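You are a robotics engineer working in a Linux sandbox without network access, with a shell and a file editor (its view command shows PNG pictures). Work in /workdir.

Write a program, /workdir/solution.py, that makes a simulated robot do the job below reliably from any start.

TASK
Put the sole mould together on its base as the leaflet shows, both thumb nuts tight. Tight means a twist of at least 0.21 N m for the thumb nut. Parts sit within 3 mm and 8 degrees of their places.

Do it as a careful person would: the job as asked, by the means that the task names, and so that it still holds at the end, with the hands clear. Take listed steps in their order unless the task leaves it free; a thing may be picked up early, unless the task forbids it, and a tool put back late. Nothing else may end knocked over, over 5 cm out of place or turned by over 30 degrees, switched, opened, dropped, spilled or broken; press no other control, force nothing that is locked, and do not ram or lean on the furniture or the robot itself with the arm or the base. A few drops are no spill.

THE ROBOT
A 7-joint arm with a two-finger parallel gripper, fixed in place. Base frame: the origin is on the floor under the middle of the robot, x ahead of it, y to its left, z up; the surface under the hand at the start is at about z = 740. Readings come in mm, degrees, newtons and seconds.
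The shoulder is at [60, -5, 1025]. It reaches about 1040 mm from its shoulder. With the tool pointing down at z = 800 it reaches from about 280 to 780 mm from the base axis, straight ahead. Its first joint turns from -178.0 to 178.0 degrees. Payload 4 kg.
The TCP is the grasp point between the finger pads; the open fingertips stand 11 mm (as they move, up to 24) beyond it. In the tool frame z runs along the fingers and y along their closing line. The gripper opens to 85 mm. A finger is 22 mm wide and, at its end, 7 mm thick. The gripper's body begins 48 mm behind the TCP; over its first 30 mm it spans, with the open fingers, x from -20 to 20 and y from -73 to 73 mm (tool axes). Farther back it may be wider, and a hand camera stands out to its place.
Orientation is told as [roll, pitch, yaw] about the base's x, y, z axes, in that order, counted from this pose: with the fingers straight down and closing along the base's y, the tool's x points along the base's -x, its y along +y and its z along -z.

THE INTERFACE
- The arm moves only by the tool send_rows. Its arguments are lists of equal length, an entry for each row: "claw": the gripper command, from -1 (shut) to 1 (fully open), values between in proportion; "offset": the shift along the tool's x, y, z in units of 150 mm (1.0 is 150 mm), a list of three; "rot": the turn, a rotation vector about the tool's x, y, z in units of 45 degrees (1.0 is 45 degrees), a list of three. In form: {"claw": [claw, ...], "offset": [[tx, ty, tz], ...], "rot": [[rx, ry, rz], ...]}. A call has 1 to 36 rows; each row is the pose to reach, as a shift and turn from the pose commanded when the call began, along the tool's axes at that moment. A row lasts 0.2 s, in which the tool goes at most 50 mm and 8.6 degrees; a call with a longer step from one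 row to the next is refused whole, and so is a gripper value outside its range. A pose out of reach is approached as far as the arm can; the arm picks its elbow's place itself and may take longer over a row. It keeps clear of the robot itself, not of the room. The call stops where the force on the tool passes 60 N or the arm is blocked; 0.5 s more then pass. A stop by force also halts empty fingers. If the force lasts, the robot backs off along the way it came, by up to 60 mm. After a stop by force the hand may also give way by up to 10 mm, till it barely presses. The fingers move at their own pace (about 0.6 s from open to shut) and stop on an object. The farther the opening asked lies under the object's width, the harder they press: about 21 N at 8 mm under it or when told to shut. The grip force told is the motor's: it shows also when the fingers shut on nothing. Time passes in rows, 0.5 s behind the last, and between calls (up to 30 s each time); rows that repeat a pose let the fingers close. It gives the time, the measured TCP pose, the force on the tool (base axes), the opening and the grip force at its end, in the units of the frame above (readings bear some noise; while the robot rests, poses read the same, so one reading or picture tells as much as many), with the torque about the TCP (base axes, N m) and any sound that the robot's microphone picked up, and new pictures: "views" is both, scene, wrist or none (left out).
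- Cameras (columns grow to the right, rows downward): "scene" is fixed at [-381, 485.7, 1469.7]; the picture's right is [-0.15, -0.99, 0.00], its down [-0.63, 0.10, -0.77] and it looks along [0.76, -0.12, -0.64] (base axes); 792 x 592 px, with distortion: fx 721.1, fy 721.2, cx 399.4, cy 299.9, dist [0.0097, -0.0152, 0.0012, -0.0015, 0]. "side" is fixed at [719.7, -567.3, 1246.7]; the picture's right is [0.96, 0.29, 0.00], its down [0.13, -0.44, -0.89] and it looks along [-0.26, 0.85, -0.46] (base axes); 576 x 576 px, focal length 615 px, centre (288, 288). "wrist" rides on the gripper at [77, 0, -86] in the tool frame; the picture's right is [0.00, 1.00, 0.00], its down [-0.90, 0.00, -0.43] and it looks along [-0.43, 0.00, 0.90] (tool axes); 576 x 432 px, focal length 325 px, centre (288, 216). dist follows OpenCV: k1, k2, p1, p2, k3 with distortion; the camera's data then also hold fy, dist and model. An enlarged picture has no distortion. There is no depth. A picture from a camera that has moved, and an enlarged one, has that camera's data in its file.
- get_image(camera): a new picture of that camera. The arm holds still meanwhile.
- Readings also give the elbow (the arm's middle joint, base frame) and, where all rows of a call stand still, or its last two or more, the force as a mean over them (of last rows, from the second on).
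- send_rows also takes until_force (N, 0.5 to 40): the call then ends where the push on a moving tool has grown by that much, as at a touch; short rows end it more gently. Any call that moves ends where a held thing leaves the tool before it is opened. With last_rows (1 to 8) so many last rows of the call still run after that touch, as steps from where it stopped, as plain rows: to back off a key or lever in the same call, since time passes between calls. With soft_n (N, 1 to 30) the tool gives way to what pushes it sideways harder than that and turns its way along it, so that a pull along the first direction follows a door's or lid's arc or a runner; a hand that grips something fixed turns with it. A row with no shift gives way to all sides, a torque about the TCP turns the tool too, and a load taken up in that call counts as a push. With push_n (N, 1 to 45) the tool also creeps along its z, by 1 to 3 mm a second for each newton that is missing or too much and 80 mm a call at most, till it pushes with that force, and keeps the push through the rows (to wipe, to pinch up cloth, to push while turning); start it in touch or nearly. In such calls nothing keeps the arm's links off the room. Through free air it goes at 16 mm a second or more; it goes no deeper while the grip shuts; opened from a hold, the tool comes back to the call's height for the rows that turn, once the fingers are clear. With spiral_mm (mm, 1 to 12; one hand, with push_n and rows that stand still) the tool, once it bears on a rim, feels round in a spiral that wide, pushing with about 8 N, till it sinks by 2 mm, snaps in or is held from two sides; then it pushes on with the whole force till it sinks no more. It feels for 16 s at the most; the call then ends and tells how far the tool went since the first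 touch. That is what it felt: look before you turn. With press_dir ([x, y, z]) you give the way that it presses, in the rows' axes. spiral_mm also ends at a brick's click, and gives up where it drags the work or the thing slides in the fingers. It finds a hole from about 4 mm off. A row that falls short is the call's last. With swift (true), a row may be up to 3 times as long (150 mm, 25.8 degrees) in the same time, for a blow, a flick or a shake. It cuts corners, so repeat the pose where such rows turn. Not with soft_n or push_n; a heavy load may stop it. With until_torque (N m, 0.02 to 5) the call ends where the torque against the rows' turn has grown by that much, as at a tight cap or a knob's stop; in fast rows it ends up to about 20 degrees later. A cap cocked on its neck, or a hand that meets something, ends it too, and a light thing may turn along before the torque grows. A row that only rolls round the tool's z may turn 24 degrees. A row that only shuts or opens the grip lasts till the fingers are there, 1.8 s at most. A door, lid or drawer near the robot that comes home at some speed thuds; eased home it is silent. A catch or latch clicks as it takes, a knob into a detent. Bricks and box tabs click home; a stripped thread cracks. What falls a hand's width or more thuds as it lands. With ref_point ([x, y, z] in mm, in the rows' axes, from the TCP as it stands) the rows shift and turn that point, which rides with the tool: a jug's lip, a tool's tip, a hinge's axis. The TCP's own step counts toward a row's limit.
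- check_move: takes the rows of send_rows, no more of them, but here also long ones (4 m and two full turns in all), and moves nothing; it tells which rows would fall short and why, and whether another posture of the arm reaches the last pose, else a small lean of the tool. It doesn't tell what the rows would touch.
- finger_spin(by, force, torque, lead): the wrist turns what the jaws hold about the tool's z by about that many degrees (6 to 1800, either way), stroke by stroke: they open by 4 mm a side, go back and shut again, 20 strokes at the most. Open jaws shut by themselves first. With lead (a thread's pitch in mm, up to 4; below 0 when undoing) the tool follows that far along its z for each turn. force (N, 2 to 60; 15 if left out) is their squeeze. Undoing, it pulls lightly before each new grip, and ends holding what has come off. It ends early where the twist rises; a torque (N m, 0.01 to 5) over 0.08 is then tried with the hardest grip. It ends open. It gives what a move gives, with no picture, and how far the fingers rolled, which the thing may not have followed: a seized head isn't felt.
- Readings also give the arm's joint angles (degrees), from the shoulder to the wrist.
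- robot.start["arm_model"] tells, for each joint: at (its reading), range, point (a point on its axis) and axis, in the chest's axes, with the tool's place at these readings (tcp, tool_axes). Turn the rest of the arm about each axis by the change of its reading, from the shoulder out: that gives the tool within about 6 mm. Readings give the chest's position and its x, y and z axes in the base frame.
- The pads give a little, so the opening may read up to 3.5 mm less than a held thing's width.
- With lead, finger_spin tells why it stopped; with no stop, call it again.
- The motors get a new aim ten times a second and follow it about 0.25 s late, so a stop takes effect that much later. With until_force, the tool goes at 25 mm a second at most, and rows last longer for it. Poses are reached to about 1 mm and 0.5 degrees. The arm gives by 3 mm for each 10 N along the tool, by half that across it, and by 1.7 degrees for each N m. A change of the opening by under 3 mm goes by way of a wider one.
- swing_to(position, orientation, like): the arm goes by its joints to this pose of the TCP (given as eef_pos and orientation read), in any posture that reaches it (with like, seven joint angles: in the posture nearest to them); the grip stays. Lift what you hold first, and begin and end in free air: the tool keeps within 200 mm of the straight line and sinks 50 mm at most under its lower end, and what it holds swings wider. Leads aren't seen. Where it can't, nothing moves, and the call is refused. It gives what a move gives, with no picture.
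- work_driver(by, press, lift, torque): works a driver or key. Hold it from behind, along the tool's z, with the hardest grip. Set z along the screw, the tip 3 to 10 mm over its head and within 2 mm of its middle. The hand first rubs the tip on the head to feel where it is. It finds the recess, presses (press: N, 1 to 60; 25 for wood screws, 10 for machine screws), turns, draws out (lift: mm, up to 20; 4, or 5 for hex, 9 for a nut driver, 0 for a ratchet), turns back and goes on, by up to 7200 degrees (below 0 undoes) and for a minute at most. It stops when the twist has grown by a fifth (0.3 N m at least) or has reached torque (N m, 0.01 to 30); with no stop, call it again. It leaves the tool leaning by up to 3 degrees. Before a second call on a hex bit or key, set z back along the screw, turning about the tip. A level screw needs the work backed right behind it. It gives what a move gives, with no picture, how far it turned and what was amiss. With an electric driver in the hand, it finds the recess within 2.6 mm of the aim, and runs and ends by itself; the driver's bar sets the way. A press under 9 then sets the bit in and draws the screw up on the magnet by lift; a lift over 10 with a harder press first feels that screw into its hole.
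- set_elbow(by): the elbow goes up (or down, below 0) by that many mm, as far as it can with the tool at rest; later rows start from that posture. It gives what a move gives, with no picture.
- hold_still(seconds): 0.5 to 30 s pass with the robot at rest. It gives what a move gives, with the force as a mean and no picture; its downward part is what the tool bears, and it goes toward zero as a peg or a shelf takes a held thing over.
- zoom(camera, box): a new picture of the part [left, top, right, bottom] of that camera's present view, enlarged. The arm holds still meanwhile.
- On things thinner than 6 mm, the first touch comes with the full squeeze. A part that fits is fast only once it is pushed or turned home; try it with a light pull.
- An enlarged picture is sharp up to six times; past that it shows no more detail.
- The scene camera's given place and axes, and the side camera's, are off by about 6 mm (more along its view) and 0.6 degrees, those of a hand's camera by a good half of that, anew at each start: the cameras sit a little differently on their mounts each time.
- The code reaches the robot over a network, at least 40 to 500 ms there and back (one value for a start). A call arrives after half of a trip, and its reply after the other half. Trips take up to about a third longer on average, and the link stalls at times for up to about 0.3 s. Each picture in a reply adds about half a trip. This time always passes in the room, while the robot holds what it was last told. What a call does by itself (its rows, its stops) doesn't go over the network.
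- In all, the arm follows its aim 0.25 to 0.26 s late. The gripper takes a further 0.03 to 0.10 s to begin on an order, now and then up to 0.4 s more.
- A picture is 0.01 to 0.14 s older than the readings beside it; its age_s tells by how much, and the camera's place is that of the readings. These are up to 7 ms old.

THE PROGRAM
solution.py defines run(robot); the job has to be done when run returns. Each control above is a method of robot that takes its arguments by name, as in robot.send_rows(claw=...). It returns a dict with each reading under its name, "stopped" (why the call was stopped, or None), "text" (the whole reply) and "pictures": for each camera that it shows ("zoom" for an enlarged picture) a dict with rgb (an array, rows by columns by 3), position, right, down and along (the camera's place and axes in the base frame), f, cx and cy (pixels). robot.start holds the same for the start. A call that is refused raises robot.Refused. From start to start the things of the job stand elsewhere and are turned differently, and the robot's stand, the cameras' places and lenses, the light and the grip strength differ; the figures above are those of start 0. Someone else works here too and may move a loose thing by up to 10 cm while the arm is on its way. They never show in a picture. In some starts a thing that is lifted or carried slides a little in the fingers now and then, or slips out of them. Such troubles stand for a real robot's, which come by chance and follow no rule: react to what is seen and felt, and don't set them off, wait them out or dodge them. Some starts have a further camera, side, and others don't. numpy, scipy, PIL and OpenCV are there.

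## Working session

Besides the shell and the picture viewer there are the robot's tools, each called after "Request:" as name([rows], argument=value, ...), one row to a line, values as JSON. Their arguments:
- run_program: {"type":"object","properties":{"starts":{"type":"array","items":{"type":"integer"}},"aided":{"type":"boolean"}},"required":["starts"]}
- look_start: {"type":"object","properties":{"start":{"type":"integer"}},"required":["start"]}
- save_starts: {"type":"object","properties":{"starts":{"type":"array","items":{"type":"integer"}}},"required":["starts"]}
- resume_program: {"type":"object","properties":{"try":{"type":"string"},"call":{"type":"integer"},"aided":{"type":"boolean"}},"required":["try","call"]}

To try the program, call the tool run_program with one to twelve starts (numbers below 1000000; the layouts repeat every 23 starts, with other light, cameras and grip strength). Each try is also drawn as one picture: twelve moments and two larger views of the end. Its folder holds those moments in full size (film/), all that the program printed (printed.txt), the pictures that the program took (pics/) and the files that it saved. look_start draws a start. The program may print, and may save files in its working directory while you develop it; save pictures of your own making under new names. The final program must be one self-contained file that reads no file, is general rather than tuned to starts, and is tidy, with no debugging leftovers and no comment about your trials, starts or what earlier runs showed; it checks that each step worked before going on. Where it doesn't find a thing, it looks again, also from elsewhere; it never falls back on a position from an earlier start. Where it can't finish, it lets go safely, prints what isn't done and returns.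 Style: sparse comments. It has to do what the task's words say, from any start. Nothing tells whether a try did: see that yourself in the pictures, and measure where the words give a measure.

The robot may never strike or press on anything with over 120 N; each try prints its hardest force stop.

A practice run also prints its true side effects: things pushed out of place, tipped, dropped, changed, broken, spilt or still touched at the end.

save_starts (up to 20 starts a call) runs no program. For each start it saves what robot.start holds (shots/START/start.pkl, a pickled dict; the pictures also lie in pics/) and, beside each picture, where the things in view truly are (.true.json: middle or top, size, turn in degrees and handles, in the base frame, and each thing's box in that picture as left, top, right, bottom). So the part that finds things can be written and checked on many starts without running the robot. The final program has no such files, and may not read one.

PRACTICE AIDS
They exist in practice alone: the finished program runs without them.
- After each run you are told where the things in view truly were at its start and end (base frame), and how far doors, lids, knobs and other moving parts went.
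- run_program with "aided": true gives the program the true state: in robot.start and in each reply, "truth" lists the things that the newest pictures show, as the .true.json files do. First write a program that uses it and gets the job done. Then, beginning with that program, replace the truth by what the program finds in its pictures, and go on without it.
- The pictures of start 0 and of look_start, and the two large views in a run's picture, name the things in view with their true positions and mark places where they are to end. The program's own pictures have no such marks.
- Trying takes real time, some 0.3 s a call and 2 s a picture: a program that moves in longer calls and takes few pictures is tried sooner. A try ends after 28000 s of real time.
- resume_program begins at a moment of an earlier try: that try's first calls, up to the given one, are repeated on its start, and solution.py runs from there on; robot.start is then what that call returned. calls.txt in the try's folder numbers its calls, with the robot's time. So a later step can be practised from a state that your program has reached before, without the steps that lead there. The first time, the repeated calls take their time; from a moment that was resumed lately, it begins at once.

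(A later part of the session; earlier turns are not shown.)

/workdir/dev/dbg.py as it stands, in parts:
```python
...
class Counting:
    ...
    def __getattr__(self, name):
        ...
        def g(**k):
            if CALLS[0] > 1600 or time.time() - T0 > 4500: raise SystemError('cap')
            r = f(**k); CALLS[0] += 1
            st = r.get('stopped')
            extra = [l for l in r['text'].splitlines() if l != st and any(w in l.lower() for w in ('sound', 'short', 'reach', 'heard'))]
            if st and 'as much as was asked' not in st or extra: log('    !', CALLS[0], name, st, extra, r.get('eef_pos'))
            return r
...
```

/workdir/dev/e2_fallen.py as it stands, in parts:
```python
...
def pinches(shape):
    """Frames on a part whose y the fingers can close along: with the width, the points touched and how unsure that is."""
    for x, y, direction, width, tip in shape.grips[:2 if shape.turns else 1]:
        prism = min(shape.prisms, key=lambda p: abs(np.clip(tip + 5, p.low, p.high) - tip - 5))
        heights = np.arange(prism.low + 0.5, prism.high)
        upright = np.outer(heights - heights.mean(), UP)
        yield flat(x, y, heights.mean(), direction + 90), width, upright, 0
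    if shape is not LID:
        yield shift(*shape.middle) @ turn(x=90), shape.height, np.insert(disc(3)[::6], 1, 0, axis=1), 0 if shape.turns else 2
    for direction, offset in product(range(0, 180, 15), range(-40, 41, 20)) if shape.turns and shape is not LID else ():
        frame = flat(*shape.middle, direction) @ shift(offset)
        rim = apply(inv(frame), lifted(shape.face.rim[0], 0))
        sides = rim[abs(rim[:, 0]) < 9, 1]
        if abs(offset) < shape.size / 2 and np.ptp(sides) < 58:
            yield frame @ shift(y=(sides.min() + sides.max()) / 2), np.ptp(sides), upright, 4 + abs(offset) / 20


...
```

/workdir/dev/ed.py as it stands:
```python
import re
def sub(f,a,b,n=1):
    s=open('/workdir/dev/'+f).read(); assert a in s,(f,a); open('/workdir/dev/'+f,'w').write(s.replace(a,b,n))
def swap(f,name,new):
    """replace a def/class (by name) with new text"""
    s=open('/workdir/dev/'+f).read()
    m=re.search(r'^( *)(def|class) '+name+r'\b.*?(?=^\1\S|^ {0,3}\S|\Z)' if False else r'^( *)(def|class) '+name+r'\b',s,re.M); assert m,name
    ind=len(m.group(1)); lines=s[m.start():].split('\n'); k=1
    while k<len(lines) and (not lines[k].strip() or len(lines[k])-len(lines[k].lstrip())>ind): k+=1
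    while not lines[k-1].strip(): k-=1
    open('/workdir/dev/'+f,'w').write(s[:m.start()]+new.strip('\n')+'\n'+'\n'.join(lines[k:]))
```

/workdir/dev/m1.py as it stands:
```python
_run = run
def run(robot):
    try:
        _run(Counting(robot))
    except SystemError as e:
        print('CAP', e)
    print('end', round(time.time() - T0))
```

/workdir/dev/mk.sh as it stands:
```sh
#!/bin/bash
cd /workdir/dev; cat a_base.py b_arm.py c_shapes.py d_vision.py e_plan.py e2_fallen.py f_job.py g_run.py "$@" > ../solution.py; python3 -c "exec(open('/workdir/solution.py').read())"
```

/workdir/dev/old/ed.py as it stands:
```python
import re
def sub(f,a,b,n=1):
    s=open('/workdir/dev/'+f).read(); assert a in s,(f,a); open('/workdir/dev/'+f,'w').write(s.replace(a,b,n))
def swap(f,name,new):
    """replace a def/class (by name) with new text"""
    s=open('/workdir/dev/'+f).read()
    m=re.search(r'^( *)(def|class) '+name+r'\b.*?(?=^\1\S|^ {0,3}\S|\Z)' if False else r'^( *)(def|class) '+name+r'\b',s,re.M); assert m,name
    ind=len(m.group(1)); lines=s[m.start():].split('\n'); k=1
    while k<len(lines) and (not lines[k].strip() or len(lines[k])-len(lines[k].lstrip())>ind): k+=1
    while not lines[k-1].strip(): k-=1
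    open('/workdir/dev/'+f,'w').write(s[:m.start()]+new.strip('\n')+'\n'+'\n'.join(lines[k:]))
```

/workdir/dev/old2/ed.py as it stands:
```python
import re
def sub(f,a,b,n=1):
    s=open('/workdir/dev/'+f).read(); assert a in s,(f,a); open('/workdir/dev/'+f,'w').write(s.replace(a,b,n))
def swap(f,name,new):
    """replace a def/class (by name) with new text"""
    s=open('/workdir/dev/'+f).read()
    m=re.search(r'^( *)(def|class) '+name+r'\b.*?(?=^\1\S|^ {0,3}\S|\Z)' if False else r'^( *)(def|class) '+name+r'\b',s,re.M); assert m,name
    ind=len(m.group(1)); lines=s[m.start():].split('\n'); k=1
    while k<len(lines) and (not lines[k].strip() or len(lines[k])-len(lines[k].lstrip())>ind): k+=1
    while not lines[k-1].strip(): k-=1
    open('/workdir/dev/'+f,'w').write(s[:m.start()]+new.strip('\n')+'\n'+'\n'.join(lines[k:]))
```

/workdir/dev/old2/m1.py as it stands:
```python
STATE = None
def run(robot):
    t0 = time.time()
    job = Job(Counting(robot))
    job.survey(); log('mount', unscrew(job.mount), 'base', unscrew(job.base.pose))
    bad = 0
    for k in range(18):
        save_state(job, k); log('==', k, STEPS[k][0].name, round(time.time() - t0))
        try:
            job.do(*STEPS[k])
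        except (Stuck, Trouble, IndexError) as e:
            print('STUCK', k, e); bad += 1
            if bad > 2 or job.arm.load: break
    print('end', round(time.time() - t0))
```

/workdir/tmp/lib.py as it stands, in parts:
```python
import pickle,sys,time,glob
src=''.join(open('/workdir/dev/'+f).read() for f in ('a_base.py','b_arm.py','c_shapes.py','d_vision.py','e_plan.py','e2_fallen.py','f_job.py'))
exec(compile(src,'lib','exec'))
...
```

```bash
cd /workdir/dev; cat > /tmp/x.py <<'E'
from ed import *
sub('e2_fallen.py',"if abs(offset) < shape.size / 2 and np.ptp(sides) < 58:","if abs(offset) < shape.size / 2 and len(sides) and 10 < np.ptp(sides) < 58:")
E
PYTHONPATH=. python3 /tmp/x.py; cd ../tmp; OMP_NUM_THREADS=1 timeout 550 python3 w3.py; nproc; ls /workdir/runs | tail -12
```

```text
 toe insert cost 30.0 left 2 w 50.3 open 68.3 pick (0, 0) roll 87 put (0, 0) 1.3s
 toe insert cost 5.8 left 0 w 52.7 open 70.7 pick (0, 0) roll -66 put (0, 0) 1.3s
 blue side frame cost 7.0 left 0 w 19.2 open 37.2 pick (13, -13) roll 80 put (0, 0) 2.3s
along base blue side frame cost 5.3 left 0 w 19.2 open 37.2 pick (0, 0) roll -106 put (0, 0) 1.5s
along base red side frame cost 5.5 left 0 w 34.7 open 52.7 pick (0, 0) roll -100 put (0, 0) 1.8s
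along base guide pin cost 17.9 left 1 w 51.0 open 69.0 pick (0, 0) roll -14 put (0, 0) 3.4s
end to base guide pin cost 13.2 left 1 w 10.0 open 28.0 pick (0, 0) roll -15 put (0, 0) 0.8s
upright at base guide pin cost 1.1 left 0 w 10.0 open 28.0 pick (0, 0) roll -104 put (0, 0) 1.2s
along base size plug cost 17.7 left 1 w 20.8 open 38.8 pick (0, 0) roll -14 put (0, 0) 2.9s
end to base size plug cost 13.5 left 1 w 11.8 open 29.8 pick (0, 0) roll -14 put (0, 0) 0.7s
upright at base size plug cost 2.6 left 0 w 11.8 open 29.8 pick (-5, 0) roll -14 put (-5, 0) 2.5s
along base thumb nut cost 15.7 left 1 w 16.0 open 34.0 pick (0, 0) roll -14 put (0, 0) 1.4s
end to base thumb nut cost 13.7 left 1 w 28.0 open 46.0 pick (0, 0) roll -14 put (0, 0) 0.7s
upright at base thumb nut cost 1.8 left 0 w 28.0 open 46.0 pick (5, 0) roll -14 put (5, 0) 1.5s
along base sprue bush cost 16.2 left 1 w 25.6 open 43.6 pick (5, 0) roll -14 put (5, 0) 1.7s
end to base sprue bush cost 13.3 left 1 w 22.0 open 40.0 pick (0, 0) roll -14 put (0, 0) 0.5s
upright at base sprue bush cost 1.9 left 0 w 22.0 open 40.0 pick (5, 0) roll -14 put (5, 0) 1.2s
along base washer cost 16.2 left 1 w 4.0 open 22.0 pick (5, 0) roll -14 put (5, 0) 1.4s
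end to base washer cost 117.7 left 1 w 22.0 open 40.0 pick (-10, 0) roll -14 put (-10, 0) 4.1s
upright at base washer cost 5.6 left 0 w 22.0 open 40.0 pick (0, 0) roll -14 put (0, 0) 3.6s
size plug 440 [ 8.76  8.69  8.6  15.17 15.17 15.17  8.6   8.69]
size plug 550 [13.17  6.89  6.39  7.04 13.17  9.04  8.39  6.89]
size plug 660 [13.17 13.17  6.46  6.89 13.17  7.73  6.74 13.17]
guide pin 440 [ 8.4   8.4   8.4  15.21 15.21 15.21  8.4   8.4 ]
guide pin 550 [13.21  6.48  6.4   6.66 13.21  8.66  8.4   6.48]
guide pin 660 [13.21 13.21  6.4   6.55 13.21  6.99  6.4  13.21]
thumb nut 440 [ 7.33  7.33  7.33 11.68 15.38 11.68  7.33  7.33]
thumb nut 550 [13.38  5.45  5.33  5.83 13.38  7.59  7.33  5.69]
thumb nut 660 [13.38 13.38  5.34  5.47 13.38  6.34  5.34 13.38]
sprue bush 440 [ 7.12  7.12  7.12 11.05 15.31 11.05  7.12  7.12]
sprue bush 550 [13.31  5.24  5.12  5.39 13.31  7.38  7.12  5.25]
sprue bush 660 [13.31 13.31  5.13  5.27 13.31  5.98  5.13 13.31]
heel insert 440 [ 7.74  7.74  7.74 15.25 15.25 15.25  7.74  7.74]
heel insert 550 [13.25  5.87  5.74  6.57 13.25  8.01  7.74  6.42]
heel insert 660 [13.25 13.25  5.75  5.89 13.25  6.93  5.76 13.25]
2
021_start9
022_start14
022_start16
022_start17
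022_start18
023_start0
025_start3
025_start6
026_start12
026_start5
026_start7
026_start9
```

```bash
cd /workdir/dev; sed -i 's/CALLS\[0\] > 1600 or time.time() - T0 > 4500/CALLS[0] > 2000 or time.time() - T0 > 6000/' dbg.py; ./mk.sh dbg.py m1.py
```

```text
(no output)
```

Request:
run_program(starts=[0,2,10,12])

```text
start 0: the program ran to its end; ended at 1402 s after 571 calls; force stops 0; side effects: none; picture: runs/027_start0/film.png
truly, at the start (base frame, mm): mould base middle [472.0, 315.0, 776.0], turned -42.0 degrees; heel insert middle [589.0, 480.0, 746.0], turned -133.0 degrees; waist insert middle [208.0, 365.0, 746.0], turned -139.0 degrees; ball insert middle [471.0, 513.0, 746.0], turned -175.0 degrees; toe insert middle [609.0, -53.0, 746.0], turned 49.0 degrees; heel core middle [345.0, 234.0, 744.0], turned 76.0 degrees; size plug middle [114.0, 651.0, 750.0], turned -97.0 degrees; guide pin middle [655.0, 107.0, 769.0], turned -56.0 degrees; guide pin middle [683.0, 66.0, 769.0], turned -56.0 degrees; guide pin middle [711.0, 24.0, 769.0], turned -56.0 degrees; guide pin middle [739.0, -17.0, 769.0], turned -56.0 degrees; side frame middle [231.0, 495.0, 752.0], turned 112.0 degrees; side frame middle [364.0, 679.0, 752.0], turned -80.0 degrees; mould lid middle [780.0, 207.0, 752.0], turned 150.0 degrees; sprue bush middle [493.0, 132.0, 753.0], turned 55.0 degrees; washer middle [627.0, 58.0, 769.0], turned -56.0 degrees
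truly, at the end (base frame, mm): mould base middle [472.0, 315.0, 776.0], turned -42.0 degrees; heel insert middle [431.0, 350.0, 766.0], turned -44.0 degrees; waist insert middle [460.0, 323.0, 766.0], turned -42.0 degrees; ball insert middle [488.0, 300.0, 766.0], turned -42.0 degrees; toe insert middle [517.0, 278.0, 766.0], turned -42.0 degrees; heel core middle [432.0, 350.0, 776.0], turned -42.0 degrees; size plug middle [461.0, 323.0, 770.0], turned -138.0 degrees; guide pin middle [394.0, 338.0, 770.0], turned -23.0 degrees; guide pin middle [442.0, 391.0, 770.0], turned -11.0 degrees; guide pin middle [503.0, 238.0, 770.0], turned -27.0 degrees; guide pin middle [551.0, 291.0, 770.0], turned -8.0 degrees; side frame middle [462.0, 304.0, 787.0], turned -44.0 degrees; side frame middle [364.0, 679.0, 752.0], turned -80.0 degrees; mould lid middle [780.0, 207.0, 752.0], turned 150.0 degrees; sprue bush middle [493.0, 132.0, 753.0], turned 55.0 degrees; washer middle [627.0, 58.0, 769.0], turned -56.0 degrees
90 Trying again: the part slipped out of the fingers.
245 Trying again: the part slipped out of the fingers.
246 Trying again: the arm was stopped on its way.
278 Trying again: the fallen blue side frame is out of reach.
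308 Trying again: the fallen blue side frame is out of reach.
348 Trying again: the fingers missed the blue side frame.
379 Trying again: the fallen blue side frame is out of reach.
408 Trying again: the fallen blue side frame is out of reach.
442 Trying again: the fingers missed the blue side frame.
479 Trying again: the fingers missed the blue side frame.
510 Trying again: the fallen blue side frame is out of reach.
539 Trying again: the fallen blue side frame is out of reach.
569 Trying again: the fallen blue side frame is out of reach.
569 Giving up: a step has failed time and again.
571 Not done: putting in the blue side frame, putting in the red side frame, putting in the lid, putting in the sprue bush, putting in the washer, putting in the thumb nut, tightening the thumb nuts.
571 end 1874

start 2: the program ran to its end; ended at 1163 s after 656 calls; force stops 0; side effects: none; picture: runs/027_start2/film.png
truly, at the start (base frame, mm): mould base middle [409.0, 524.0, 776.0], turned 135.0 degrees; heel insert middle [432.0, 82.0, 746.0], turned -95.0 degrees; waist insert middle [559.0, 268.0, 746.0], turned 145.0 degrees; ball insert middle [268.0, 386.0, 746.0], turned -150.0 degrees; toe insert middle [591.0, 88.0, 746.0], turned -6.0 degrees; heel core middle [199.0, 291.0, 744.0], turned 41.0 degrees; size plug middle [306.0, 663.0, 750.0], turned -29.0 degrees; guide pin middle [444.0, 277.0, 769.0], turned -45.0 degrees; guide pin middle [479.0, 241.0, 769.0], turned -45.0 degrees; guide pin middle [515.0, 206.0, 769.0], turned -45.0 degrees; guide pin middle [550.0, 170.0, 769.0], turned -45.0 degrees; side frame middle [99.0, 516.0, 752.0], turned -161.0 degrees; side frame middle [203.0, 719.0, 752.0], turned -129.0 degrees;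 mould lid middle [694.0, 278.0, 752.0], turned -46.0 degrees; sprue bush middle [645.0, 124.0, 753.0], turned 113.0 degrees; washer middle [426.0, 224.0, 769.0], turned -45.0 degrees
truly, at the end (base frame, mm): mould base middle [409.0, 524.0, 776.0], turned 135.0 degrees; heel insert middle [449.0, 487.0, 766.0], turned 135.0 degrees; waist insert middle [422.0, 516.0, 766.0], turned 135.0 degrees; ball insert middle [393.0, 540.0, 766.0], turned 135.0 degrees; toe insert middle [367.0, 564.0, 766.0], turned 135.0 degrees; heel core middle [448.0, 488.0, 776.0], turned 135.0 degrees; size plug middle [421.0, 515.0, 770.0], turned 90.0 degrees; guide pin middle [487.0, 497.0, 770.0], turned 60.0 degrees; guide pin middle [435.0, 446.0, 770.0], turned 75.0 degrees; guide pin middle [382.0, 602.0, 770.0], turned 180.0 degrees; guide pin middle [331.0, 551.0, 770.0], turned 90.0 degrees; side frame middle [426.0, 542.0, 772.0], turned 135.0 degrees; side frame middle [391.0, 507.0, 772.0], turned 135.0 degrees; mould lid middle [409.0, 524.0, 796.0], turned -45.0 degrees; sprue bush middle [409.0, 524.0, 806.0], turned -112.0 degrees; washer middle [481.0, 450.0, 794.0], turned 56.0 degrees
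105 Trying again: the fingers missed the heel core.
656 The mould is together and both thumb nuts are tight.
656 end 2695

start 10: the program ran to its end; ended at 990 s after 589 calls; force stops 0; side effects: none; picture: runs/027_start10/film.png
truly, at the start (base frame, mm): mould base middle [495.0, 361.0, 776.0], turned -46.0 degrees; heel insert middle [387.0, 540.0, 746.0], turned -133.0 degrees; waist insert middle [511.0, 95.0, 746.0], turned 94.0 degrees; ball insert middle [421.0, 225.0, 746.0], turned -79.0 degrees; toe insert middle [473.0, 634.0, 746.0], turned -124.0 degrees; heel core middle [446.0, 143.0, 744.0], turned 142.0 degrees; size plug middle [408.0, 312.0, 750.0], turned 43.0 degrees; guide pin middle [665.0, 170.0, 769.0], turned -47.0 degrees; guide pin middle [699.0, 133.0, 769.0], turned -47.0 degrees; guide pin middle [732.0, 96.0, 769.0], turned -47.0 degrees; guide pin middle [766.0, 59.0, 769.0], turned -47.0 degrees; side frame middle [220.0, 573.0, 752.0], turned -25.0 degrees; side frame middle [146.0, 494.0, 752.0], turned 141.0 degrees; mould lid middle [783.0, 216.0, 752.0], turned -46.0 degrees; sprue bush middle [552.0, 161.0, 753.0], turned -101.0 degrees; washer middle [645.0, 117.0, 769.0], turned -47.0 degrees
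truly, at the end (base frame, mm): mould base middle [495.0, 361.0, 776.0], turned -46.0 degrees; heel insert middle [456.0, 400.0, 766.0], turned -46.0 degrees; waist insert middle [482.0, 370.0, 766.0], turned -46.0 degrees; ball insert middle [511.0, 345.0, 766.0], turned -47.0 degrees; toe insert middle [537.0, 321.0, 766.0], turned -46.0 degrees; heel core middle [457.0, 399.0, 776.0], turned 133.0 degrees; size plug middle [483.0, 371.0, 770.0], turned 41.0 degrees; guide pin middle [418.0, 390.0, 770.0], turned -2.0 degrees; guide pin middle [471.0, 440.0, 770.0], turned -21.0 degrees; guide pin middle [520.0, 283.0, 770.0], turned -27.0 degrees; guide pin middle [573.0, 333.0, 770.0], turned -94.0 degrees; side frame middle [478.0, 344.0, 772.0], turned -46.0 degrees; side frame middle [514.0, 378.0, 772.0], turned -47.0 degrees; mould lid middle [496.0, 361.0, 796.0], turned -47.0 degrees; sprue bush middle [496.0, 360.0, 806.0], turned 32.0 degrees; washer middle [424.0, 436.0, 794.0], turned -6.0 degrees
347 Trying again: the base is not where it was.
369 Trying again: the base is not where it was.
391 Trying again: the base is not where it was.
413 Trying again: the base is not where it was.
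435 Trying again: the base is not where it was.
457 Trying again: the base is not where it was.
474 Trying again: the part slipped out of the fingers.
488 Trying again: the washer is hemmed in.
514 Trying again: the base is not where it was.
536 Trying again: the base is not where it was.
558 Trying again: the base is not where it was.
580 Trying again: the base is not where it was.
580 Giving up: a step has failed time and again.
589 Not done: putting in the washer, putting in the thumb nut, tightening the thumb nuts.
589 end 1509

start 12: the program ran to its end; ended at 1412 s after 668 calls; force stops 0; side effects: none; picture: runs/027_start12/film.png
truly, at the start (base frame, mm): mould base middle [352.0, 497.0, 776.0], turned -46.0 degrees; heel insert middle [472.0, 177.0, 746.0], turned -93.0 degrees; waist insert middle [265.0, 319.0, 746.0], turned 122.0 degrees; ball insert middle [11.0, 757.0, 746.0], turned -42.0 degrees; toe insert middle [505.0, 506.0, 746.0], turned -47.0 degrees; heel core middle [399.0, 598.0, 744.0], turned -171.0 degrees; size plug middle [370.0, 336.0, 750.0], turned -71.0 degrees; guide pin middle [519.0, 381.0, 769.0], turned -65.0 degrees; guide pin middle [541.0, 336.0, 769.0], turned -65.0 degrees; guide pin middle [562.0, 291.0, 769.0], turned -65.0 degrees; guide pin middle [583.0, 246.0, 769.0], turned -65.0 degrees; side frame middle [96.0, 580.0, 752.0], turned -77.0 degrees; side frame middle [222.0, 791.0, 752.0], turned -65.0 degrees; mould lid middle [686.0, 360.0, 752.0], turned 136.0 degrees; sprue bush middle [648.0, 72.0, 753.0], turned 156.0 degrees; washer middle [485.0, 338.0, 769.0], turned -65.0 degrees
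truly, at the end (base frame, mm): mould base middle [352.0, 497.0, 776.0], turned -46.0 degrees; heel insert middle [313.0, 535.0, 766.0], turned -46.0 degrees; waist insert middle [339.0, 506.0, 766.0], turned -46.0 degrees; ball insert middle [368.0, 482.0, 766.0], turned -46.0 degrees; toe insert middle [393.0, 457.0, 766.0], turned -46.0 degrees; heel core middle [313.0, 535.0, 776.0], turned -46.0 degrees; size plug middle [339.0, 507.0, 770.0], turned -58.0 degrees; guide pin middle [429.0, 470.0, 770.0], turned -51.0 degrees; guide pin middle [377.0, 420.0, 770.0], turned -52.0 degrees; guide pin middle [326.0, 576.0, 770.0], turned -36.0 degrees; guide pin middle [274.0, 526.0, 770.0], turned -21.0 degrees; side frame middle [335.0, 481.0, 772.0], turned -46.0 degrees; side frame middle [370.0, 515.0, 772.0], turned -46.0 degrees; mould lid middle [351.0, 498.0, 796.0], turned 134.0 degrees; sprue bush middle [351.0, 498.0, 806.0], turned -71.0 degrees; washer middle [424.0, 423.0, 794.0], turned -53.0 degrees
103 Trying again: the part slipped out of the fingers.
668 The mould is together and both thumb nuts are tight.
668 end 3045
```

```bash
cd /workdir/runs; sed -n '/== 10/,$p' 027_start0/log.txt | cut -c1-220; echo ------; sed -n '/== 12/,$p' 027_start10/log.txt | cut -c1-200 | head -90
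```

```text
== 10 blue side frame 623
234 plan    cost 0.39 w19.2 tilt 0 lean 0 open 35.2 
237 seen    v52 blue side frame [-0.3  0.2 -0.2] [242.2 497.9 740. ]
240 grip    err [ 0.9 -0.4  0.4] [-0.   0.1  0.3] F [ 0.6 -0.1  0.2] w 20.2 20.5 t 478.4
242 held    v53 blue side frame q0.35 u0.42 s0.63 [ 0.2  0.4 -1.7  2.1 -1.5 -0.6] F [ 0.5  0.3 -3.3] [-5. -2.  0.] w 19.5
242 slid    v53 blue side frame q0.75 u0.75 s0.53 [-4.1  0.  -0.6  0.8  1.3 -0.9]
242 track   v53 base q0.99 u0.99 s0.33 [ 0.6 -0.8  0.   0.  -0.   0.2]
>>> 245 Trying again: the part slipped out of the fingers.
    ! 246 send_rows stopped in row 1: the held thing left the tool; the commanded pose is now the measured one [] [460.8, 272.5, 839.8]
>>> 246 Trying again: the arm was stopped on its way.
250 track   v54 base q0.82 u0.82 s0.49 [ 0.3 -0.1 -0.  -0.  -0.  -0. ]
250 placed  v54 blue side frame q0.05 u0.18 s0.73 [ 0.6 -1.4 -0.1  0.5  0.2 -0.4]
256 found   v57 blue side frame
272 found   v65 blue side frame 0.59 [458.7 296.9 793. ] 112 0.60 [458.7 296.9 793. ] 112
278 inspect v68 blue side frame 0.67 0.19 0.76 0.17 [460.2 297.6 792.7] [58.6 65.2 48.1]
>>> 278 Trying again: the fallen blue side frame is out of reach.
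285 found   v71 blue side frame 0.48 [454.8 287.5 796.2] 97
301 found   v79 blue side frame 0.57 [458.5 297.  793.6] 112 0.57 [460.  298.  793.5] 119
308 inspect v82 blue side frame 0.67 0.17 0.78 0.25 [460.1 297.6 792.8] [58.7 65.2 48.1]
>>> 308 Trying again: the fallen blue side frame is out of reach.
315 found   v85 blue side frame 0.50 [454.8 287.5 796.4] 96
321 inspect v88 blue side frame 0.44 0.36 0.45 0.37 [453.5 289.3 797. ] [-67.  -73.6   9.9]
337 found   v96 blue side frame 0.61 [459.8 298.  793.5] 119 0.67 [460.1 297.7 793.5] 61 0.38 [489.2 269.2 789.3] 107
343 inspect v99 blue side frame 0.77 0.15 0.67 0.15 [460.  297.6 792.8] [58.8 65.1 48.1]
343 regrip  blue side frame cost 11.5 left 0 w 31.225153923767984 open 49.225153923767984 pick tilt 14 roll 28 put tilt 55
347 grip    err [ 6.8 -8.8  6.3] [-0.7  0.1  0.6] F [  6.4 -12.5   9.2] w 5.8 20.8 t 783.6
>>> 348 Trying again: the fingers missed the blue side frame.
357 found   v102 blue side frame
373 found   v110 blue side frame 0.63 [460.4 300.6 793.6] 61 0.62 [460.4 300.6 793.6] 61
379 inspect v113 blue side frame 0.79 0.15 0.70 0.15 [460.5 300.5 792.5] [61.2 62.7 48.3]
>>> 379 Trying again: the fallen blue side frame is out of reach.
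386 found   v116 blue side frame
402 found   v124 blue side frame 0.62 [460.2 300.8 793.7] 61 0.55 [459.1 299.8 792.3] 112
408 inspect v127 blue side frame 0.76 0.15 0.67 0.16 [460.4 300.5 792.5] [61.2 62.7 48.2]
>>> 408 Trying again: the fallen blue side frame is out of reach.
415 found   v130 blue side frame
431 found   v138 blue side frame 0.59 [459.9 300.6 794.8] 61 0.59 [460.  300.6 794.8] 61
437 inspect v141 blue side frame 0.77 0.28 0.68 0.17 [460.6 300.5 792.6] [61.3 62.6 48.2]
437 regrip  blue side frame cost 13.0 left 0 w 31.225153923767984 open 49.225153923767984 pick tilt 14 roll 26 put tilt 55
441 grip    err [ 6.2 -7.8  6.1] [-0.6  0.4  0.3] F [  5.1 -12.5  11.7] w 10.9 20.3 t 1043.4
>>> 442 Trying again: the fingers missed the blue side frame.
451 found   v144 blue side frame 0.46 [452.5 294.7 798.2] 92
467 found   v152 blue side frame 0.55 [458.1 300.1 793.6] 112 0.55 [458.9 299.9 792.4] 112
474 inspect v155 blue side frame 0.67 0.26 0.77 0.26 [460.2 300.8 792.4] [61.7 62.2 48.2]
474 regrip  blue side frame cost 12.3 left 0 w 28.830035048292707 open 46.83003504829271 pick tilt 14 roll -9 put tilt 55
478 grip    err [-7.2  6.8  5.5] [ 0.5  0.1 -0.4] F [-12.    6.4  10.5] w 6.5 20.6 t 1139.5
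>>> 479 Trying again: the fingers missed the blue side frame.
488 found   v158 blue side frame 0.47 [451.7 291.8 796.3] 83
504 found   v166 blue side frame 0.60 [460.2 300.2 793.4] 61 0.53 [458.8 299.2 792.5] 112
510 inspect v169 blue side frame 0.75 0.16 0.66 0.17 [460.3 300.1 793.2] [61.1 62.7 48.3]
>>> 510 Trying again: the fallen blue side frame is out of reach.
517 found   v172 blue side frame
533 found   v180 blue side frame 0.56 [458.8 299.4 792.4] 112 0.56 [458.8 299.4 792.3] 112
539 inspect v183 blue side frame 0.69 0.13 0.78 0.27 [460.4 300.1 792.5] [61.2 62.7 48.2]
>>> 539 Trying again: the fallen blue side frame is out of reach.
546 found   v186 blue side frame
562 found   v194 blue side frame 0.71 [460.2 300.2 793. ] 61 0.71 [460.2 300.2 793. ] 61
569 inspect v197 blue side frame 0.78 0.17 0.69 0.17 [460.2 300.1 792.9] [61.2 62.7 48.2]
>>> 569 Trying again: the fallen blue side frame is out of reach.
>>> 569 Giving up: a step has failed time and again.
>>> 571 Not done: putting in the blue side frame, putting in the red side frame, putting in the lid, putting in the sprue bush, putting in the washer, putting in the thumb nut, tightening the thumb nuts.
>>> 571 end 1874
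------
== 12 lid 664
250 plan    cost 1.90 w60 tilt 16 lean 0 open 76 
252 seen    v54 lid [4.  4.3 0.1] [782.6 216.8 738.9]
255 grip    err [-0.2 -0.1 -0.1] [ 0.   0.1 -0.1] F [-1.2  1.1  0.7] w 60.7 39.7 t 452.3
257 held    v55 lid q1.00 u1.00 s0.65 [ 0.4  0.7 -0.  -0.4 -0.1 -0.8] F [ 0.8 -0.5 -5. ] [-1.  0. -2.] w 60.1
257 track   v55 base q0.95 u0.95 s0.21 [ 0.1  0.7 -0.  -0.   0.  -0. ]
261 down    err [ 0.5 -0.5  0.2] [ 0.1 -0.2  0.2] F [ 0.6 -0.3 -5.2] w 60.1 39.3 t 467.2 [0. 0.]
267 track   v56 base q0.88 u0.88 s0.20 [ 0.2  0.1 -0.  -0.  -0.   0.2]
267 placed  v56 lid q0.84 u0.92 s0.69 [-0.5  0.3 -0.5 -0.2 -0.1 -0.5]
== 13 sprue bush 710
267 plan    cost 0.39 w22 tilt 0 lean 0 open 38 
270 seen    v57 sprue bush [ 4.3 -3.9  0. ] [552.  160.4 738.9]
273 grip    err [-0.9  0.9  0.9] [ 0.3 -0.  -0.2] F [-0.1  1.   1. ] w 21.7 40.9 t 486.2
275 held    v58 sprue bush q0.81 u0.85 s0.75 [-0.6  0.2 -0.1  0.2  0.  -0. ] F [ 0.2  0.2 -0.1] [-1. -2. -3.] w 21.7
275 track   v58 base q0.96 u0.97 s0.21 [ 1.  -0.8 -0.   0.  -0.  -0.1]
275 track   v58 lid q0.80 u0.83 s0.61 [-0.4  0.6 -0.  -0.   0.  -0.5]
279 down    err [ 0.3  0.1 -1.4] [-0.1 -0.1 -0.2] F [-0.5 -0.5 -0.4] w 21.7 40.9 t 500.1 [0. 0.]
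285 track   v59 base q0.98 u0.98 s0.20 [ 0.8 -0.4 -0.   0.   0.  -0. ]
285 placed  v59 sprue bush q0.81 u0.91 s1.00 [-0.7 -0.7 -0.6  0.  -0.1 -0. ]
== 14 washer 766
285 plan    cost 0.39 w22 tilt 0 lean 0 open 38 
287 seen    v60 washer [-0.2 -2.6  3.7] [645.8 117.9 766.2]
290 grip    err [ 0.4 -0.3  2.6] [ 0.3 -0.3  0.1] F [0.8 0.6 3.2] w 22.1 41.6 t 517.4
292 held    v61 washer q1.00 u0.99 s0.78 [ 0.8 -0.2 -0.3 -0.5 -0.3 -0. ] F [-0.9 -0.4  0.2] [-3.  2.  2.] w 22.1
292 track   v61 base q0.44 u0.44 s0.17 [-0.   1.  -0.  -0.  -0.  -0.4]
294 track   v62 base q0.93 u0.97 s0.10 [ 1.7 -2.   0.  -0.   0.  -0. ]
296 held    v63 washer q1.00 u0.98 s0.78 [ 0.   0.1 -0.1 -0.  -0.  -0. ] F [ 0.   0.9 -1.2] [-3.  0.  0.] w 22.1
300 down    err [-1.5  0.3 19.8] [-0.1  0.1 -0.1] F [-0.4  0.8 -0.4] w 22.1 41.0 t 531.3 [0. 0.]
302 down    err [-0.9 -0.1 20.1] [-0.1  0.1 -0.1] F [ 0.1 -0.3  0.5] w 22.1 40.8 t 534.1 [0. 0.]
304 down    err [ 0.8 -0.2 20. ] [-0.2  0.1 -0.1] F [-0.3 -1.   0.4] w 22.1 40.4 t 536.8 [0.8 0.1]
306 down    err [-0.2  0.1 20.2] [-0.1  0.1 -0.1] F [ 0.8 -0.1  0.5] w 22.1 40.8 t 539.7 [0.4 0.7]
308 down    err [-0.6 -0.  20.3] [-0.2  0.1 -0.1] F [0.9 0.1 0.7] w 22.1 41.4 t 542.5 [-0.4  0.7]
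310 down    err [-1.2 -1.5 20. ] [-0.2  0.1 -0.1] F [ 1.1  0.3 -0.5] w 22.1 40.8 t 545.2 [-0.8 -0.1]
312 down    err [-0.5 -1.4 20.3] [-0.2  0.1 -0.1] F [0.3 0.7 0.9] w 22.1 40.8 t 547.7 [-0.4 -0.7]
314 down    err [ 0.6 -1.2 20.2] [-0.2  0.1 -0.1] F [-0.4 -0.4  1.2] w 22.1 41.0 t 550.7 [ 0.4 -0.7]
316 held    v64 washer q1.00 u0.97 s0.78 [ 0.   0.  -0.   0.2  0.   0. ] F [-0.4 -0.1  0.7] [-2.  3.  2.] w 22.1
316 track   v64 base q1.00 u1.00 s0.18 [-0.8 -0.3 -0.  -0.  -0.  -0. ]
320 down    err [ 0.5  0.  19.2] [-0.2 -0.1 -0.1] F [-0.2 -0.2  1.2] w 22.1 40.6 t 557.6 [0. 0.]
322 down    err [ 0.5  0.2 19.2] [-0.2 -0.1 -0.1] F [-1.3  0.9  0.2] w 22.1 40.8 t 560.4 [0. 0.]
324 down    err [ 1.7  0.2 19.2] [-0.2 -0.1 -0.1] F [-0.2 -0.4  1.3] w 22.1 41.0 t 563.3 [0.8 0.1]
326 down    err [ 0.9  0.5 19.3] [-0.2 -0.1 -0.1] F [ 0.1 -0.8  0.1] w 22.1 40.8 t 566.0 [0.4 0.7]
328 down    err [-0.2  0.8 -0.7] [-0.1 -0.1 -0.1] F [-1.8  1.4  0. ] w 22.1 40.2 t 572.4 [-0.4  0.7]
334 track   v65 base q1.00 u1.00 s0.19 [-1.2 -0.3 -0.  -0.  -0.   0. ]
334 placed  v65 washer q0.74 u0.81 s1.00 [0.  0.3 0.1 0.2 0.  0. ]
== 15 washer 946
334 plan    cost 0.39 w22 tilt 0 lean 0 open 38 
336 seen    v66 washer [-0.6 -2.2  3.7] [685.6  73.4 766.2]
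339 grip    err [-1.1 -0.5  2.6] [ 0.3 -0.2 -0.2] F [0.3 0.1 3.5] w 21.8 40.7 t 589.8
341 held    v67 washer q0.95 u0.94 s0.77 [-0.7 -0.1 -0.2 -0.6 -0.2 -0. ] F [ 0.1 -0.8  0.1] [ 1. -1.  4.] w 21.8
341 track   v67 base q0.20 u0.38 s0.35 [-1.2 -1.6 -0.   0.   0.  -0. ]
343 track   v68 base q0.46 u0.57 s0.30 [ 0.6 -1.2 -0.   0.   0.  -0. ]
345 track   v69 base q0.01 u0.15 s0.22 [ 0.2  0.8  0.   0.  -0.  -0.7]
347 track   v70 base q0.22 u0.46 s0.31 [-1.2 -3.7 -0.   0.   0.  -0.2]
>>> 347 Trying again: the base is not where it was.
348 setdown 0.0 6 [588.7  37.  738.9] 530 -90
350 held    v71 washer q1.00 u1.00 s0.77 [ 0.   0.1 -0.   0.2 -0.1  0. ] F [ 0.1  0.1 -0.1] [ 0.  0. -2.] w 21.8
352 laid    err [ 1.1 -0.6  0.1] [-0.   0.   0.1] F [ 0.3 -0.4 -0.4] w 21.8 40.7 t 610.0
355 plan    cost 0.39 w22 tilt 0 lean 0 open 38 
358 seen    v72 washer [-0.3 -0.9 -4. ] [588.4  36.  738.9]
361 grip    err [-1.5 -0.9  2.8] [-0.  -0.1 -0.1] F [-2.1 -0.7  5.3] w 22.1 40.9 t 622.8
363 held    v73 washer q0.98 u0.94 s0.77 [-1.2  0.4  0.1  0.3  0.4 -0. ] F [ 0.4 -0.3 -0.7] [-1. -1.  0.] w 22.1
363 track   v73 base q0.18 u0.37 s0.35 [-1.3 -1.5 -0.   0.   0.  -0.1]
365 track   v74 base q0.42 u0.53 s0.30 [ 0.6 -0.6 -0.   0.   0.  -0.1]
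367 track   v75 base q0.01 u0.13 s0.22 [ 0.1  1.3  0.   0.  -0.  -0.4]
369 track   v76 base q0.07 u0.33 s0.31 [-1.4 -1.7  0.   0.   0.  -0.1]
>>> 369 Trying again: the base is not where it was.
370 setdown 0.0 6 [588.7  37.  738.9] 530 -90
372 held    v77 washer q1.00 u1.00 s0.77 [-0.   0.   0.   0.1  0.2  0. ] F [-0.2 -0.5  0.9] [-4.  1. -1.] w 22.1
374 laid    err [-0.3 -1.  -0.2] [ 0.2 -0.1  0.2] F [-0.5 -0.1  0.7] w 22.1 40.8 t 643.3
377 plan    cost 0.39 w22 tilt 0 lean 0 open 38 
380 seen    v78 washer [-0.8 -0.7 -4. ] [588.   36.2 738.9]
383 grip    err [-0.5 -1.6  2.9] [-0.  -0.1 -0.1] F [-1.1  0.3  3.3] w 22.1 40.5 t 656.1
385 held    v79 washer q0.91 u0.90 s0.78 [-0.1 -0.3 -0.1  0.3 -0.3 -0. ] F [ 0.3  0.1 -0.3] [0. 1. 0.] w 22.1
385 track   v79 base q0.16 u0.35 s0.34 [-1.4 -0.7 -0.   0.   0.  -0. ]
387 track   v80 base q0.43 u0.55 s0.30 [ 0.6 -0.8 -0.   0.   0.  -0.1]
389 track   v81 base q0.01 u0.18 s0.21 [-0.1  1.3  0.   0.  -0.  -0.6]
391 track   v82 base q0.21 u0.45 s0.31 [-1.2 -3.7 -0.   0.   0.  -0.1]
>>> 391 Trying again: the base is not where it was.
392 setdown 0.0 6 [588.7  37.  738.9] 530 -90
394 held    v83 washer q1.00 u1.00 s0.78 [-0.   0.  -0.   0.2 -0.   0. ] F [-1.5  0.4 -1. ] [-4. -3. -2.] w 22.1
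396 laid    err [1.7 0.4 0.2] [-0.1 -0.1  0. ] F [-0.2 -0.2  1.2] w 22.1 41.0 t 676.8
399 plan    cost 0.39 w22 tilt 0 lean 0 open 38 
402 seen    v84 washer [ 0.9  0.3 -4. ] [589.6  37.3 738.9]
405 grip    err [-0.3  0.8  2.7] [ 0.   0.1 -0.3] F [-1.8  1.   3.3] w 21.6 40.0 t 689.2
407 held    v85 washer q0.97 u0.93 s0.76 [-0.   0.3 -0.   0.2  0.2 -0. ] F [-0.6  0.6  0.2] [ 2. -4.  0.] w 21.6
407 track   v85 base q0.18 u0.36 s0.35 [-1.3 -1.  -0.   0.   0.  -0. ]
409 track   v86 base q0.49 u0.59 s0.30 [ 0.5 -0.4 -0.   0.   0.  -0.1]
411 track   v87 base q0.02 u0.17 s0.22 [-0.   0.   0.   0.  -0.  -0.3]
413 track   v88 base q0.21 u0.42 s0.30 [-1.3 -3.6  0.  -0.   0.   0. ]
>>> 413 Trying again: the base is not where it was.
```

```bash
cd /workdir/runs; for s in 2 12; do sed -n '/== 16/,$p' 027_start$s/log.txt | cut -c1-230 | grep -v turned | tail -42; echo -----; done; cat 027_start2/printed.txt | tail; ls 027_start2 | grep -v '^v\|state'
```

```text
422 nut     v84 thumb nut q0.90 u0.90 s0.81 [   0.2   -0.4   -0.7    0.     0.  -135. ]
431 nut     v85 thumb nut q0.93 u0.91 s0.81 [   0.3   -0.4   -0.3    0.     0.  -135. ]
440 nut     v86 thumb nut q0.90 u0.87 s0.81 [   0.1   -0.4   -0.8    0.    -0.  -135. ]
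== 17 thumb nut 1528
441 plan    cost 0.54 w28 tilt 0 lean 0 open 44 
445 seen    v87 thumb nut [0.1 0.7 0. ] [245.4 672.  740. ]
448 grip    err [ 0.5 -0.3 -0.2] [-0.1  0.  -0.1] F [ 0.1 -0.1  1. ] w 25.9 44.6 t 828.0
450 held    v88 thumb nut q0.91 u0.92 s0.54 [ 0.2 -0.6  0.3 -1.1  0.2  0. ] F [ 0.1  0.  -0.4] [ 2.  3. -1.] w 25.9
450 track   v88 base q0.99 u0.99 s0.31 [ 0.  -0.3 -0.   0.   0.  -0.1]
454 down    err [0.6 0.8 2.1] [0.2 0.6 0.1] F [ 1.2  2.7 -1.5] w 25.9 43.4 t 839.0 [0. 0.]
456 down    err [0.5 0.7 2. ] [-0.1  0.3  0.1] F [0.2 1.2 0.3] w 25.9 43.6 t 841.7 [0. 0.]
462 track   v89 base q0.97 u0.97 s0.36 [ 0.1 -0.3 -0.   0.   0.   0.1]
462 placed  v89 thumb nut q0.81 u0.80 s0.81 [-0.1 -0.2  1.1 -0.3  0.  -0. ]
462 stroke  1.0 180 0.0 84.67785927231449
465 nut     v90 thumb nut q0.89 u0.88 s0.81 [   0.1   -0.1    0.9    0.    -0.  -135. ]
474 nut     v91 thumb nut q0.86 u0.85 s0.81 [   0.3   -0.4   -0.5    0.     0.  -135. ]
483 nut     v92 thumb nut q0.88 u0.87 s0.81 [   0.3   -0.4   -0.4    0.     0.  -135. ]
492 nut     v93 thumb nut q0.90 u0.86 s0.81 [   0.4   -0.5   -1.     0.     0.  -135. ]
501 nut     v94 thumb nut q0.89 u0.87 s0.81 [   0.2   -0.4   -0.2    0.     0.  -135. ]
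510 nut     v95 thumb nut q0.90 u0.85 s0.81 [   0.3   -0.4   -0.8    0.     0.  -135. ]
519 nut     v96 thumb nut q0.89 u0.88 s0.81 [   0.3   -0.4   -0.3    0.     0.  -135. ]
528 nut     v97 thumb nut q0.89 u0.84 s0.81 [   0.3   -0.4   -0.8    0.     0.  -135. ]
537 nut     v98 thumb nut q0.87 u0.86 s0.81 [   0.4   -0.2   -1.3    0.    -0.  -135. ]
546 nut     v99 thumb nut q0.86 u0.85 s0.81 [   0.4   -0.3    0.1    0.     0.  -135. ]
555 nut     v100 thumb nut q0.81 u0.86 s0.81 [   0.3   -0.4   -0.6    0.     0.  -135. ]
564 nut     v101 thumb nut q0.89 u0.90 s0.81 [   0.5   -0.6   -0.7    0.     0.  -135. ]
573 nut     v102 thumb nut q0.91 u0.90 s0.81 [   0.4   -0.3   -0.6    0.     0.  -135. ]
    ! 576 send_rows stopped in row 11: the torque grew by the amount asked; the commanded pose is now the measured one [] [334.6, 596.6, 823.0]
580 nut     v103 thumb nut q0.91 u0.90 s0.81 [   0.4   -0.2   -0.2    0.     0.  -135. ]
595 twists  [0.0, 0.14, 0.15, 0.14, 0.07, 0.14, 0.15, 0.19, 0.22, 0.16, 0.22, 0.3, 0.25, 0.38] 27.4 43.7 [ 1.5 -2.5 -0.9]
597 stroke  1.0 180 0.0 73.09252734254164
600 nut     v104 thumb nut q0.90 u0.90 s0.81 [   0.2   -0.2    0.1    0.    -0.  -135. ]
609 nut     v105 thumb nut q0.82 u0.89 s0.81 [   0.2   -0.1   -0.5    0.    -0.  -135. ]
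618 nut     v106 thumb nut q0.96 u0.92 s0.81 [   0.3   -0.1   -0.8    0.    -0.  -135. ]
    ! 621 send_rows stopped in row 19: the torque grew by the amount asked; the commanded pose is now the measured one [] [481.2, 450.7, 824.2]
625 nut     v107 thumb nut q0.93 u0.91 s0.81 [   0.4   -0.1   -0.6    0.    -0.  -135. ]
644 twists  [0.0, 0.12, 0.08, 0.09, 0.06, 0.12, 0.14, 0.11, 0.13, 0.11, 0.15, 0.12, 0.17, 0.2, 0.13, 0.11, 0.25, 0.34] 27.7 43.9 [-3.4  0.8  0.5]
646 stroke  1.0 180 0.0 84.67786106883818
649 nut     v108 thumb nut q0.77 u0.86 s0.81 [   0.4   -0.5    0.2    0.     0.  -135. ]
652 twists  [0.0, 0.45] 28.1 44.4 [0.9 3.2 0.3]
>>> 656 The mould is together and both thumb nuts are tight.
>>> 656 end 2695
-----
434 nut     v80 thumb nut q0.91 u0.85 s0.81 [ -0.3   0.3  -0.6   0.   -0.  -58.9]
443 nut     v81 thumb nut q0.89 u0.80 s0.81 [ -0.3   0.3  -1.1   0.   -0.  -58.9]
452 nut     v82 thumb nut q0.86 u0.78 s0.81 [ -0.3   0.4  -0.5   0.   -0.  -58.9]
== 17 thumb nut 1741
453 plan    cost 1.10 w28 tilt 8 lean 0 open 44 
456 seen    v83 thumb nut [ 4.8 -4.3 -0. ] [ 79.8 743.9 739.7]
459 grip    err [0.1 0.3 0. ] [ 0.1 -0.  -0. ] F [-0.5  0.2  0.2] w 27.9 35.6 t 999.6
462 held    v84 thumb nut q0.86 u0.91 s0.58 [ 0.1 -0.5 -0.  -0.8  0.1  0. ] F [ 0.2  0.5 -0.7] [0. 2. 2.] w 27.0
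462 track   v84 base q0.99 u0.99 s0.25 [-0.5  0.9 -0.   0.   0.  -0.1]
466 down    err [ 0.2 -0.2  1. ] [-0.1  0.  -0.1] F [ 1.2 -0.8  0.1] w 27.0 36.0 t 1016.5 [0. 0.]
472 track   v85 base q0.93 u0.97 s0.52 [-0.2 -0.   0.   0.  -0.   0. ]
472 placed  v85 thumb nut q0.80 u0.89 s0.81 [ 0.  -0.5  0.6 -0.5  0.1  0. ]
472 stroke  1.0 180 0.0 70.816169687909
476 nut     v86 thumb nut q0.92 u0.86 s0.81 [ -0.3   0.2   0.5   0.   -0.  -43.9]
485 nut     v87 thumb nut q0.91 u0.88 s0.81 [ -0.    0.1  -0.2   0.    0.  -43.9]
494 nut     v88 thumb nut q0.91 u0.86 s0.81 [ -0.2   0.2  -1.    0.   -0.  -43.9]
503 nut     v89 thumb nut q0.86 u0.85 s0.81 [ -0.2   0.2  -0.5   0.   -0.  -43.9]
512 nut     v90 thumb nut q0.89 u0.85 s0.81 [ -0.3   0.2  -0.4   0.   -0.  -43.9]
521 nut     v91 thumb nut q0.85 u0.83 s0.81 [ -0.    0.2  -0.7   0.   -0.  -43.9]
530 nut     v92 thumb nut q0.90 u0.84 s0.81 [ -0.3   0.2  -0.6   0.   -0.  -43.9]
539 nut     v93 thumb nut q0.86 u0.83 s0.81 [ -0.1   0.2  -0.8   0.   -0.  -43.9]
548 nut     v94 thumb nut q0.85 u0.81 s0.81 [ -0.    0.2  -0.5   0.   -0.  -43.9]
557 nut     v95 thumb nut q0.86 u0.81 s0.81 [ -0.3   0.1  -1.    0.   -0.  -43.9]
566 nut     v96 thumb nut q0.83 u0.78 s0.81 [ -0.1   0.1  -0.2   0.   -0.  -43.9]
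575 nut     v97 thumb nut q0.68 u0.73 s0.81 [ -0.3   0.2  -0.6   0.   -0.  -43.9]
584 nut     v98 thumb nut q0.60 u0.79 s0.81 [ -0.4   0.2  -0.4   0.   -0.  -43.9]
    ! 587 send_rows stopped in row 3: the torque grew by the amount asked; the commanded pose is now the measured one [] [424.2, 423.1, 823.2]
590 nut     v99 thumb nut q0.59 u0.74 s0.81 [ -0.2   0.4  -0.5   0.   -0.  -43.9]
604 twists  [0.0, 0.2, 0.17, 0.24, 0.2, 0.15, 0.13, 0.06, 0.02, -0.07, -0.1, 0.28, 0.32] 26.1 35.7 [0.5 0.2 0.1]
606 stroke  1.0 180 0.0 81.07300443281201
609 nut     v100 thumb nut q0.84 u0.81 s0.81 [ -0.9   0.1   0.4   0.   -0.  -58.9]
618 nut     v101 thumb nut q0.78 u0.79 s0.81 [ -1.    0.2  -0.9   0.   -0.  -58.9]
627 nut     v102 thumb nut q0.75 u0.80 s0.81 [ -1.1   0.3  -0.4   0.   -0.  -58.9]
636 nut     v103 thumb nut q0.69 u0.85 s0.81 [ -0.9   0.3  -0.8   0.   -0.  -58.9]
    ! 639 send_rows stopped in row 4: the torque grew by the amount asked; the commanded pose is now the measured one [] [279.4, 572.2, 823.6]
642 nut     v104 thumb nut q0.72 u0.83 s0.81 [ -1.    0.3  -0.2   0.   -0.  -58.9]
656 twists  [0.0, 0.18, 0.23, 0.04, 0.06, 0.06, 0.0, -0.09, 0.0, 0.24, 0.29, 0.3, 0.39] 26.0 35.6 [-0.7  1.1 -1.9]
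658 stroke  1.0 180 0.0 70.81617092764338
661 nut     v105 thumb nut q0.57 u0.76 s0.81 [ -0.3   0.2   0.2   0.   -0.  -43.9]
664 twists  [0.0, 0.49] 27.5 35.6 [-1.6 -1.5  3.6]
>>> 668 The mould is together and both thumb nuts are tight.
>>> 668 end 3045
-----
105 Trying again: the fingers missed the heel core.
656 The mould is together and both thumb nuts are tight.
656 end 2695
calls.txt
film
film.png
fits.pkl
log.txt
pics
printed.txt
solution.py
```

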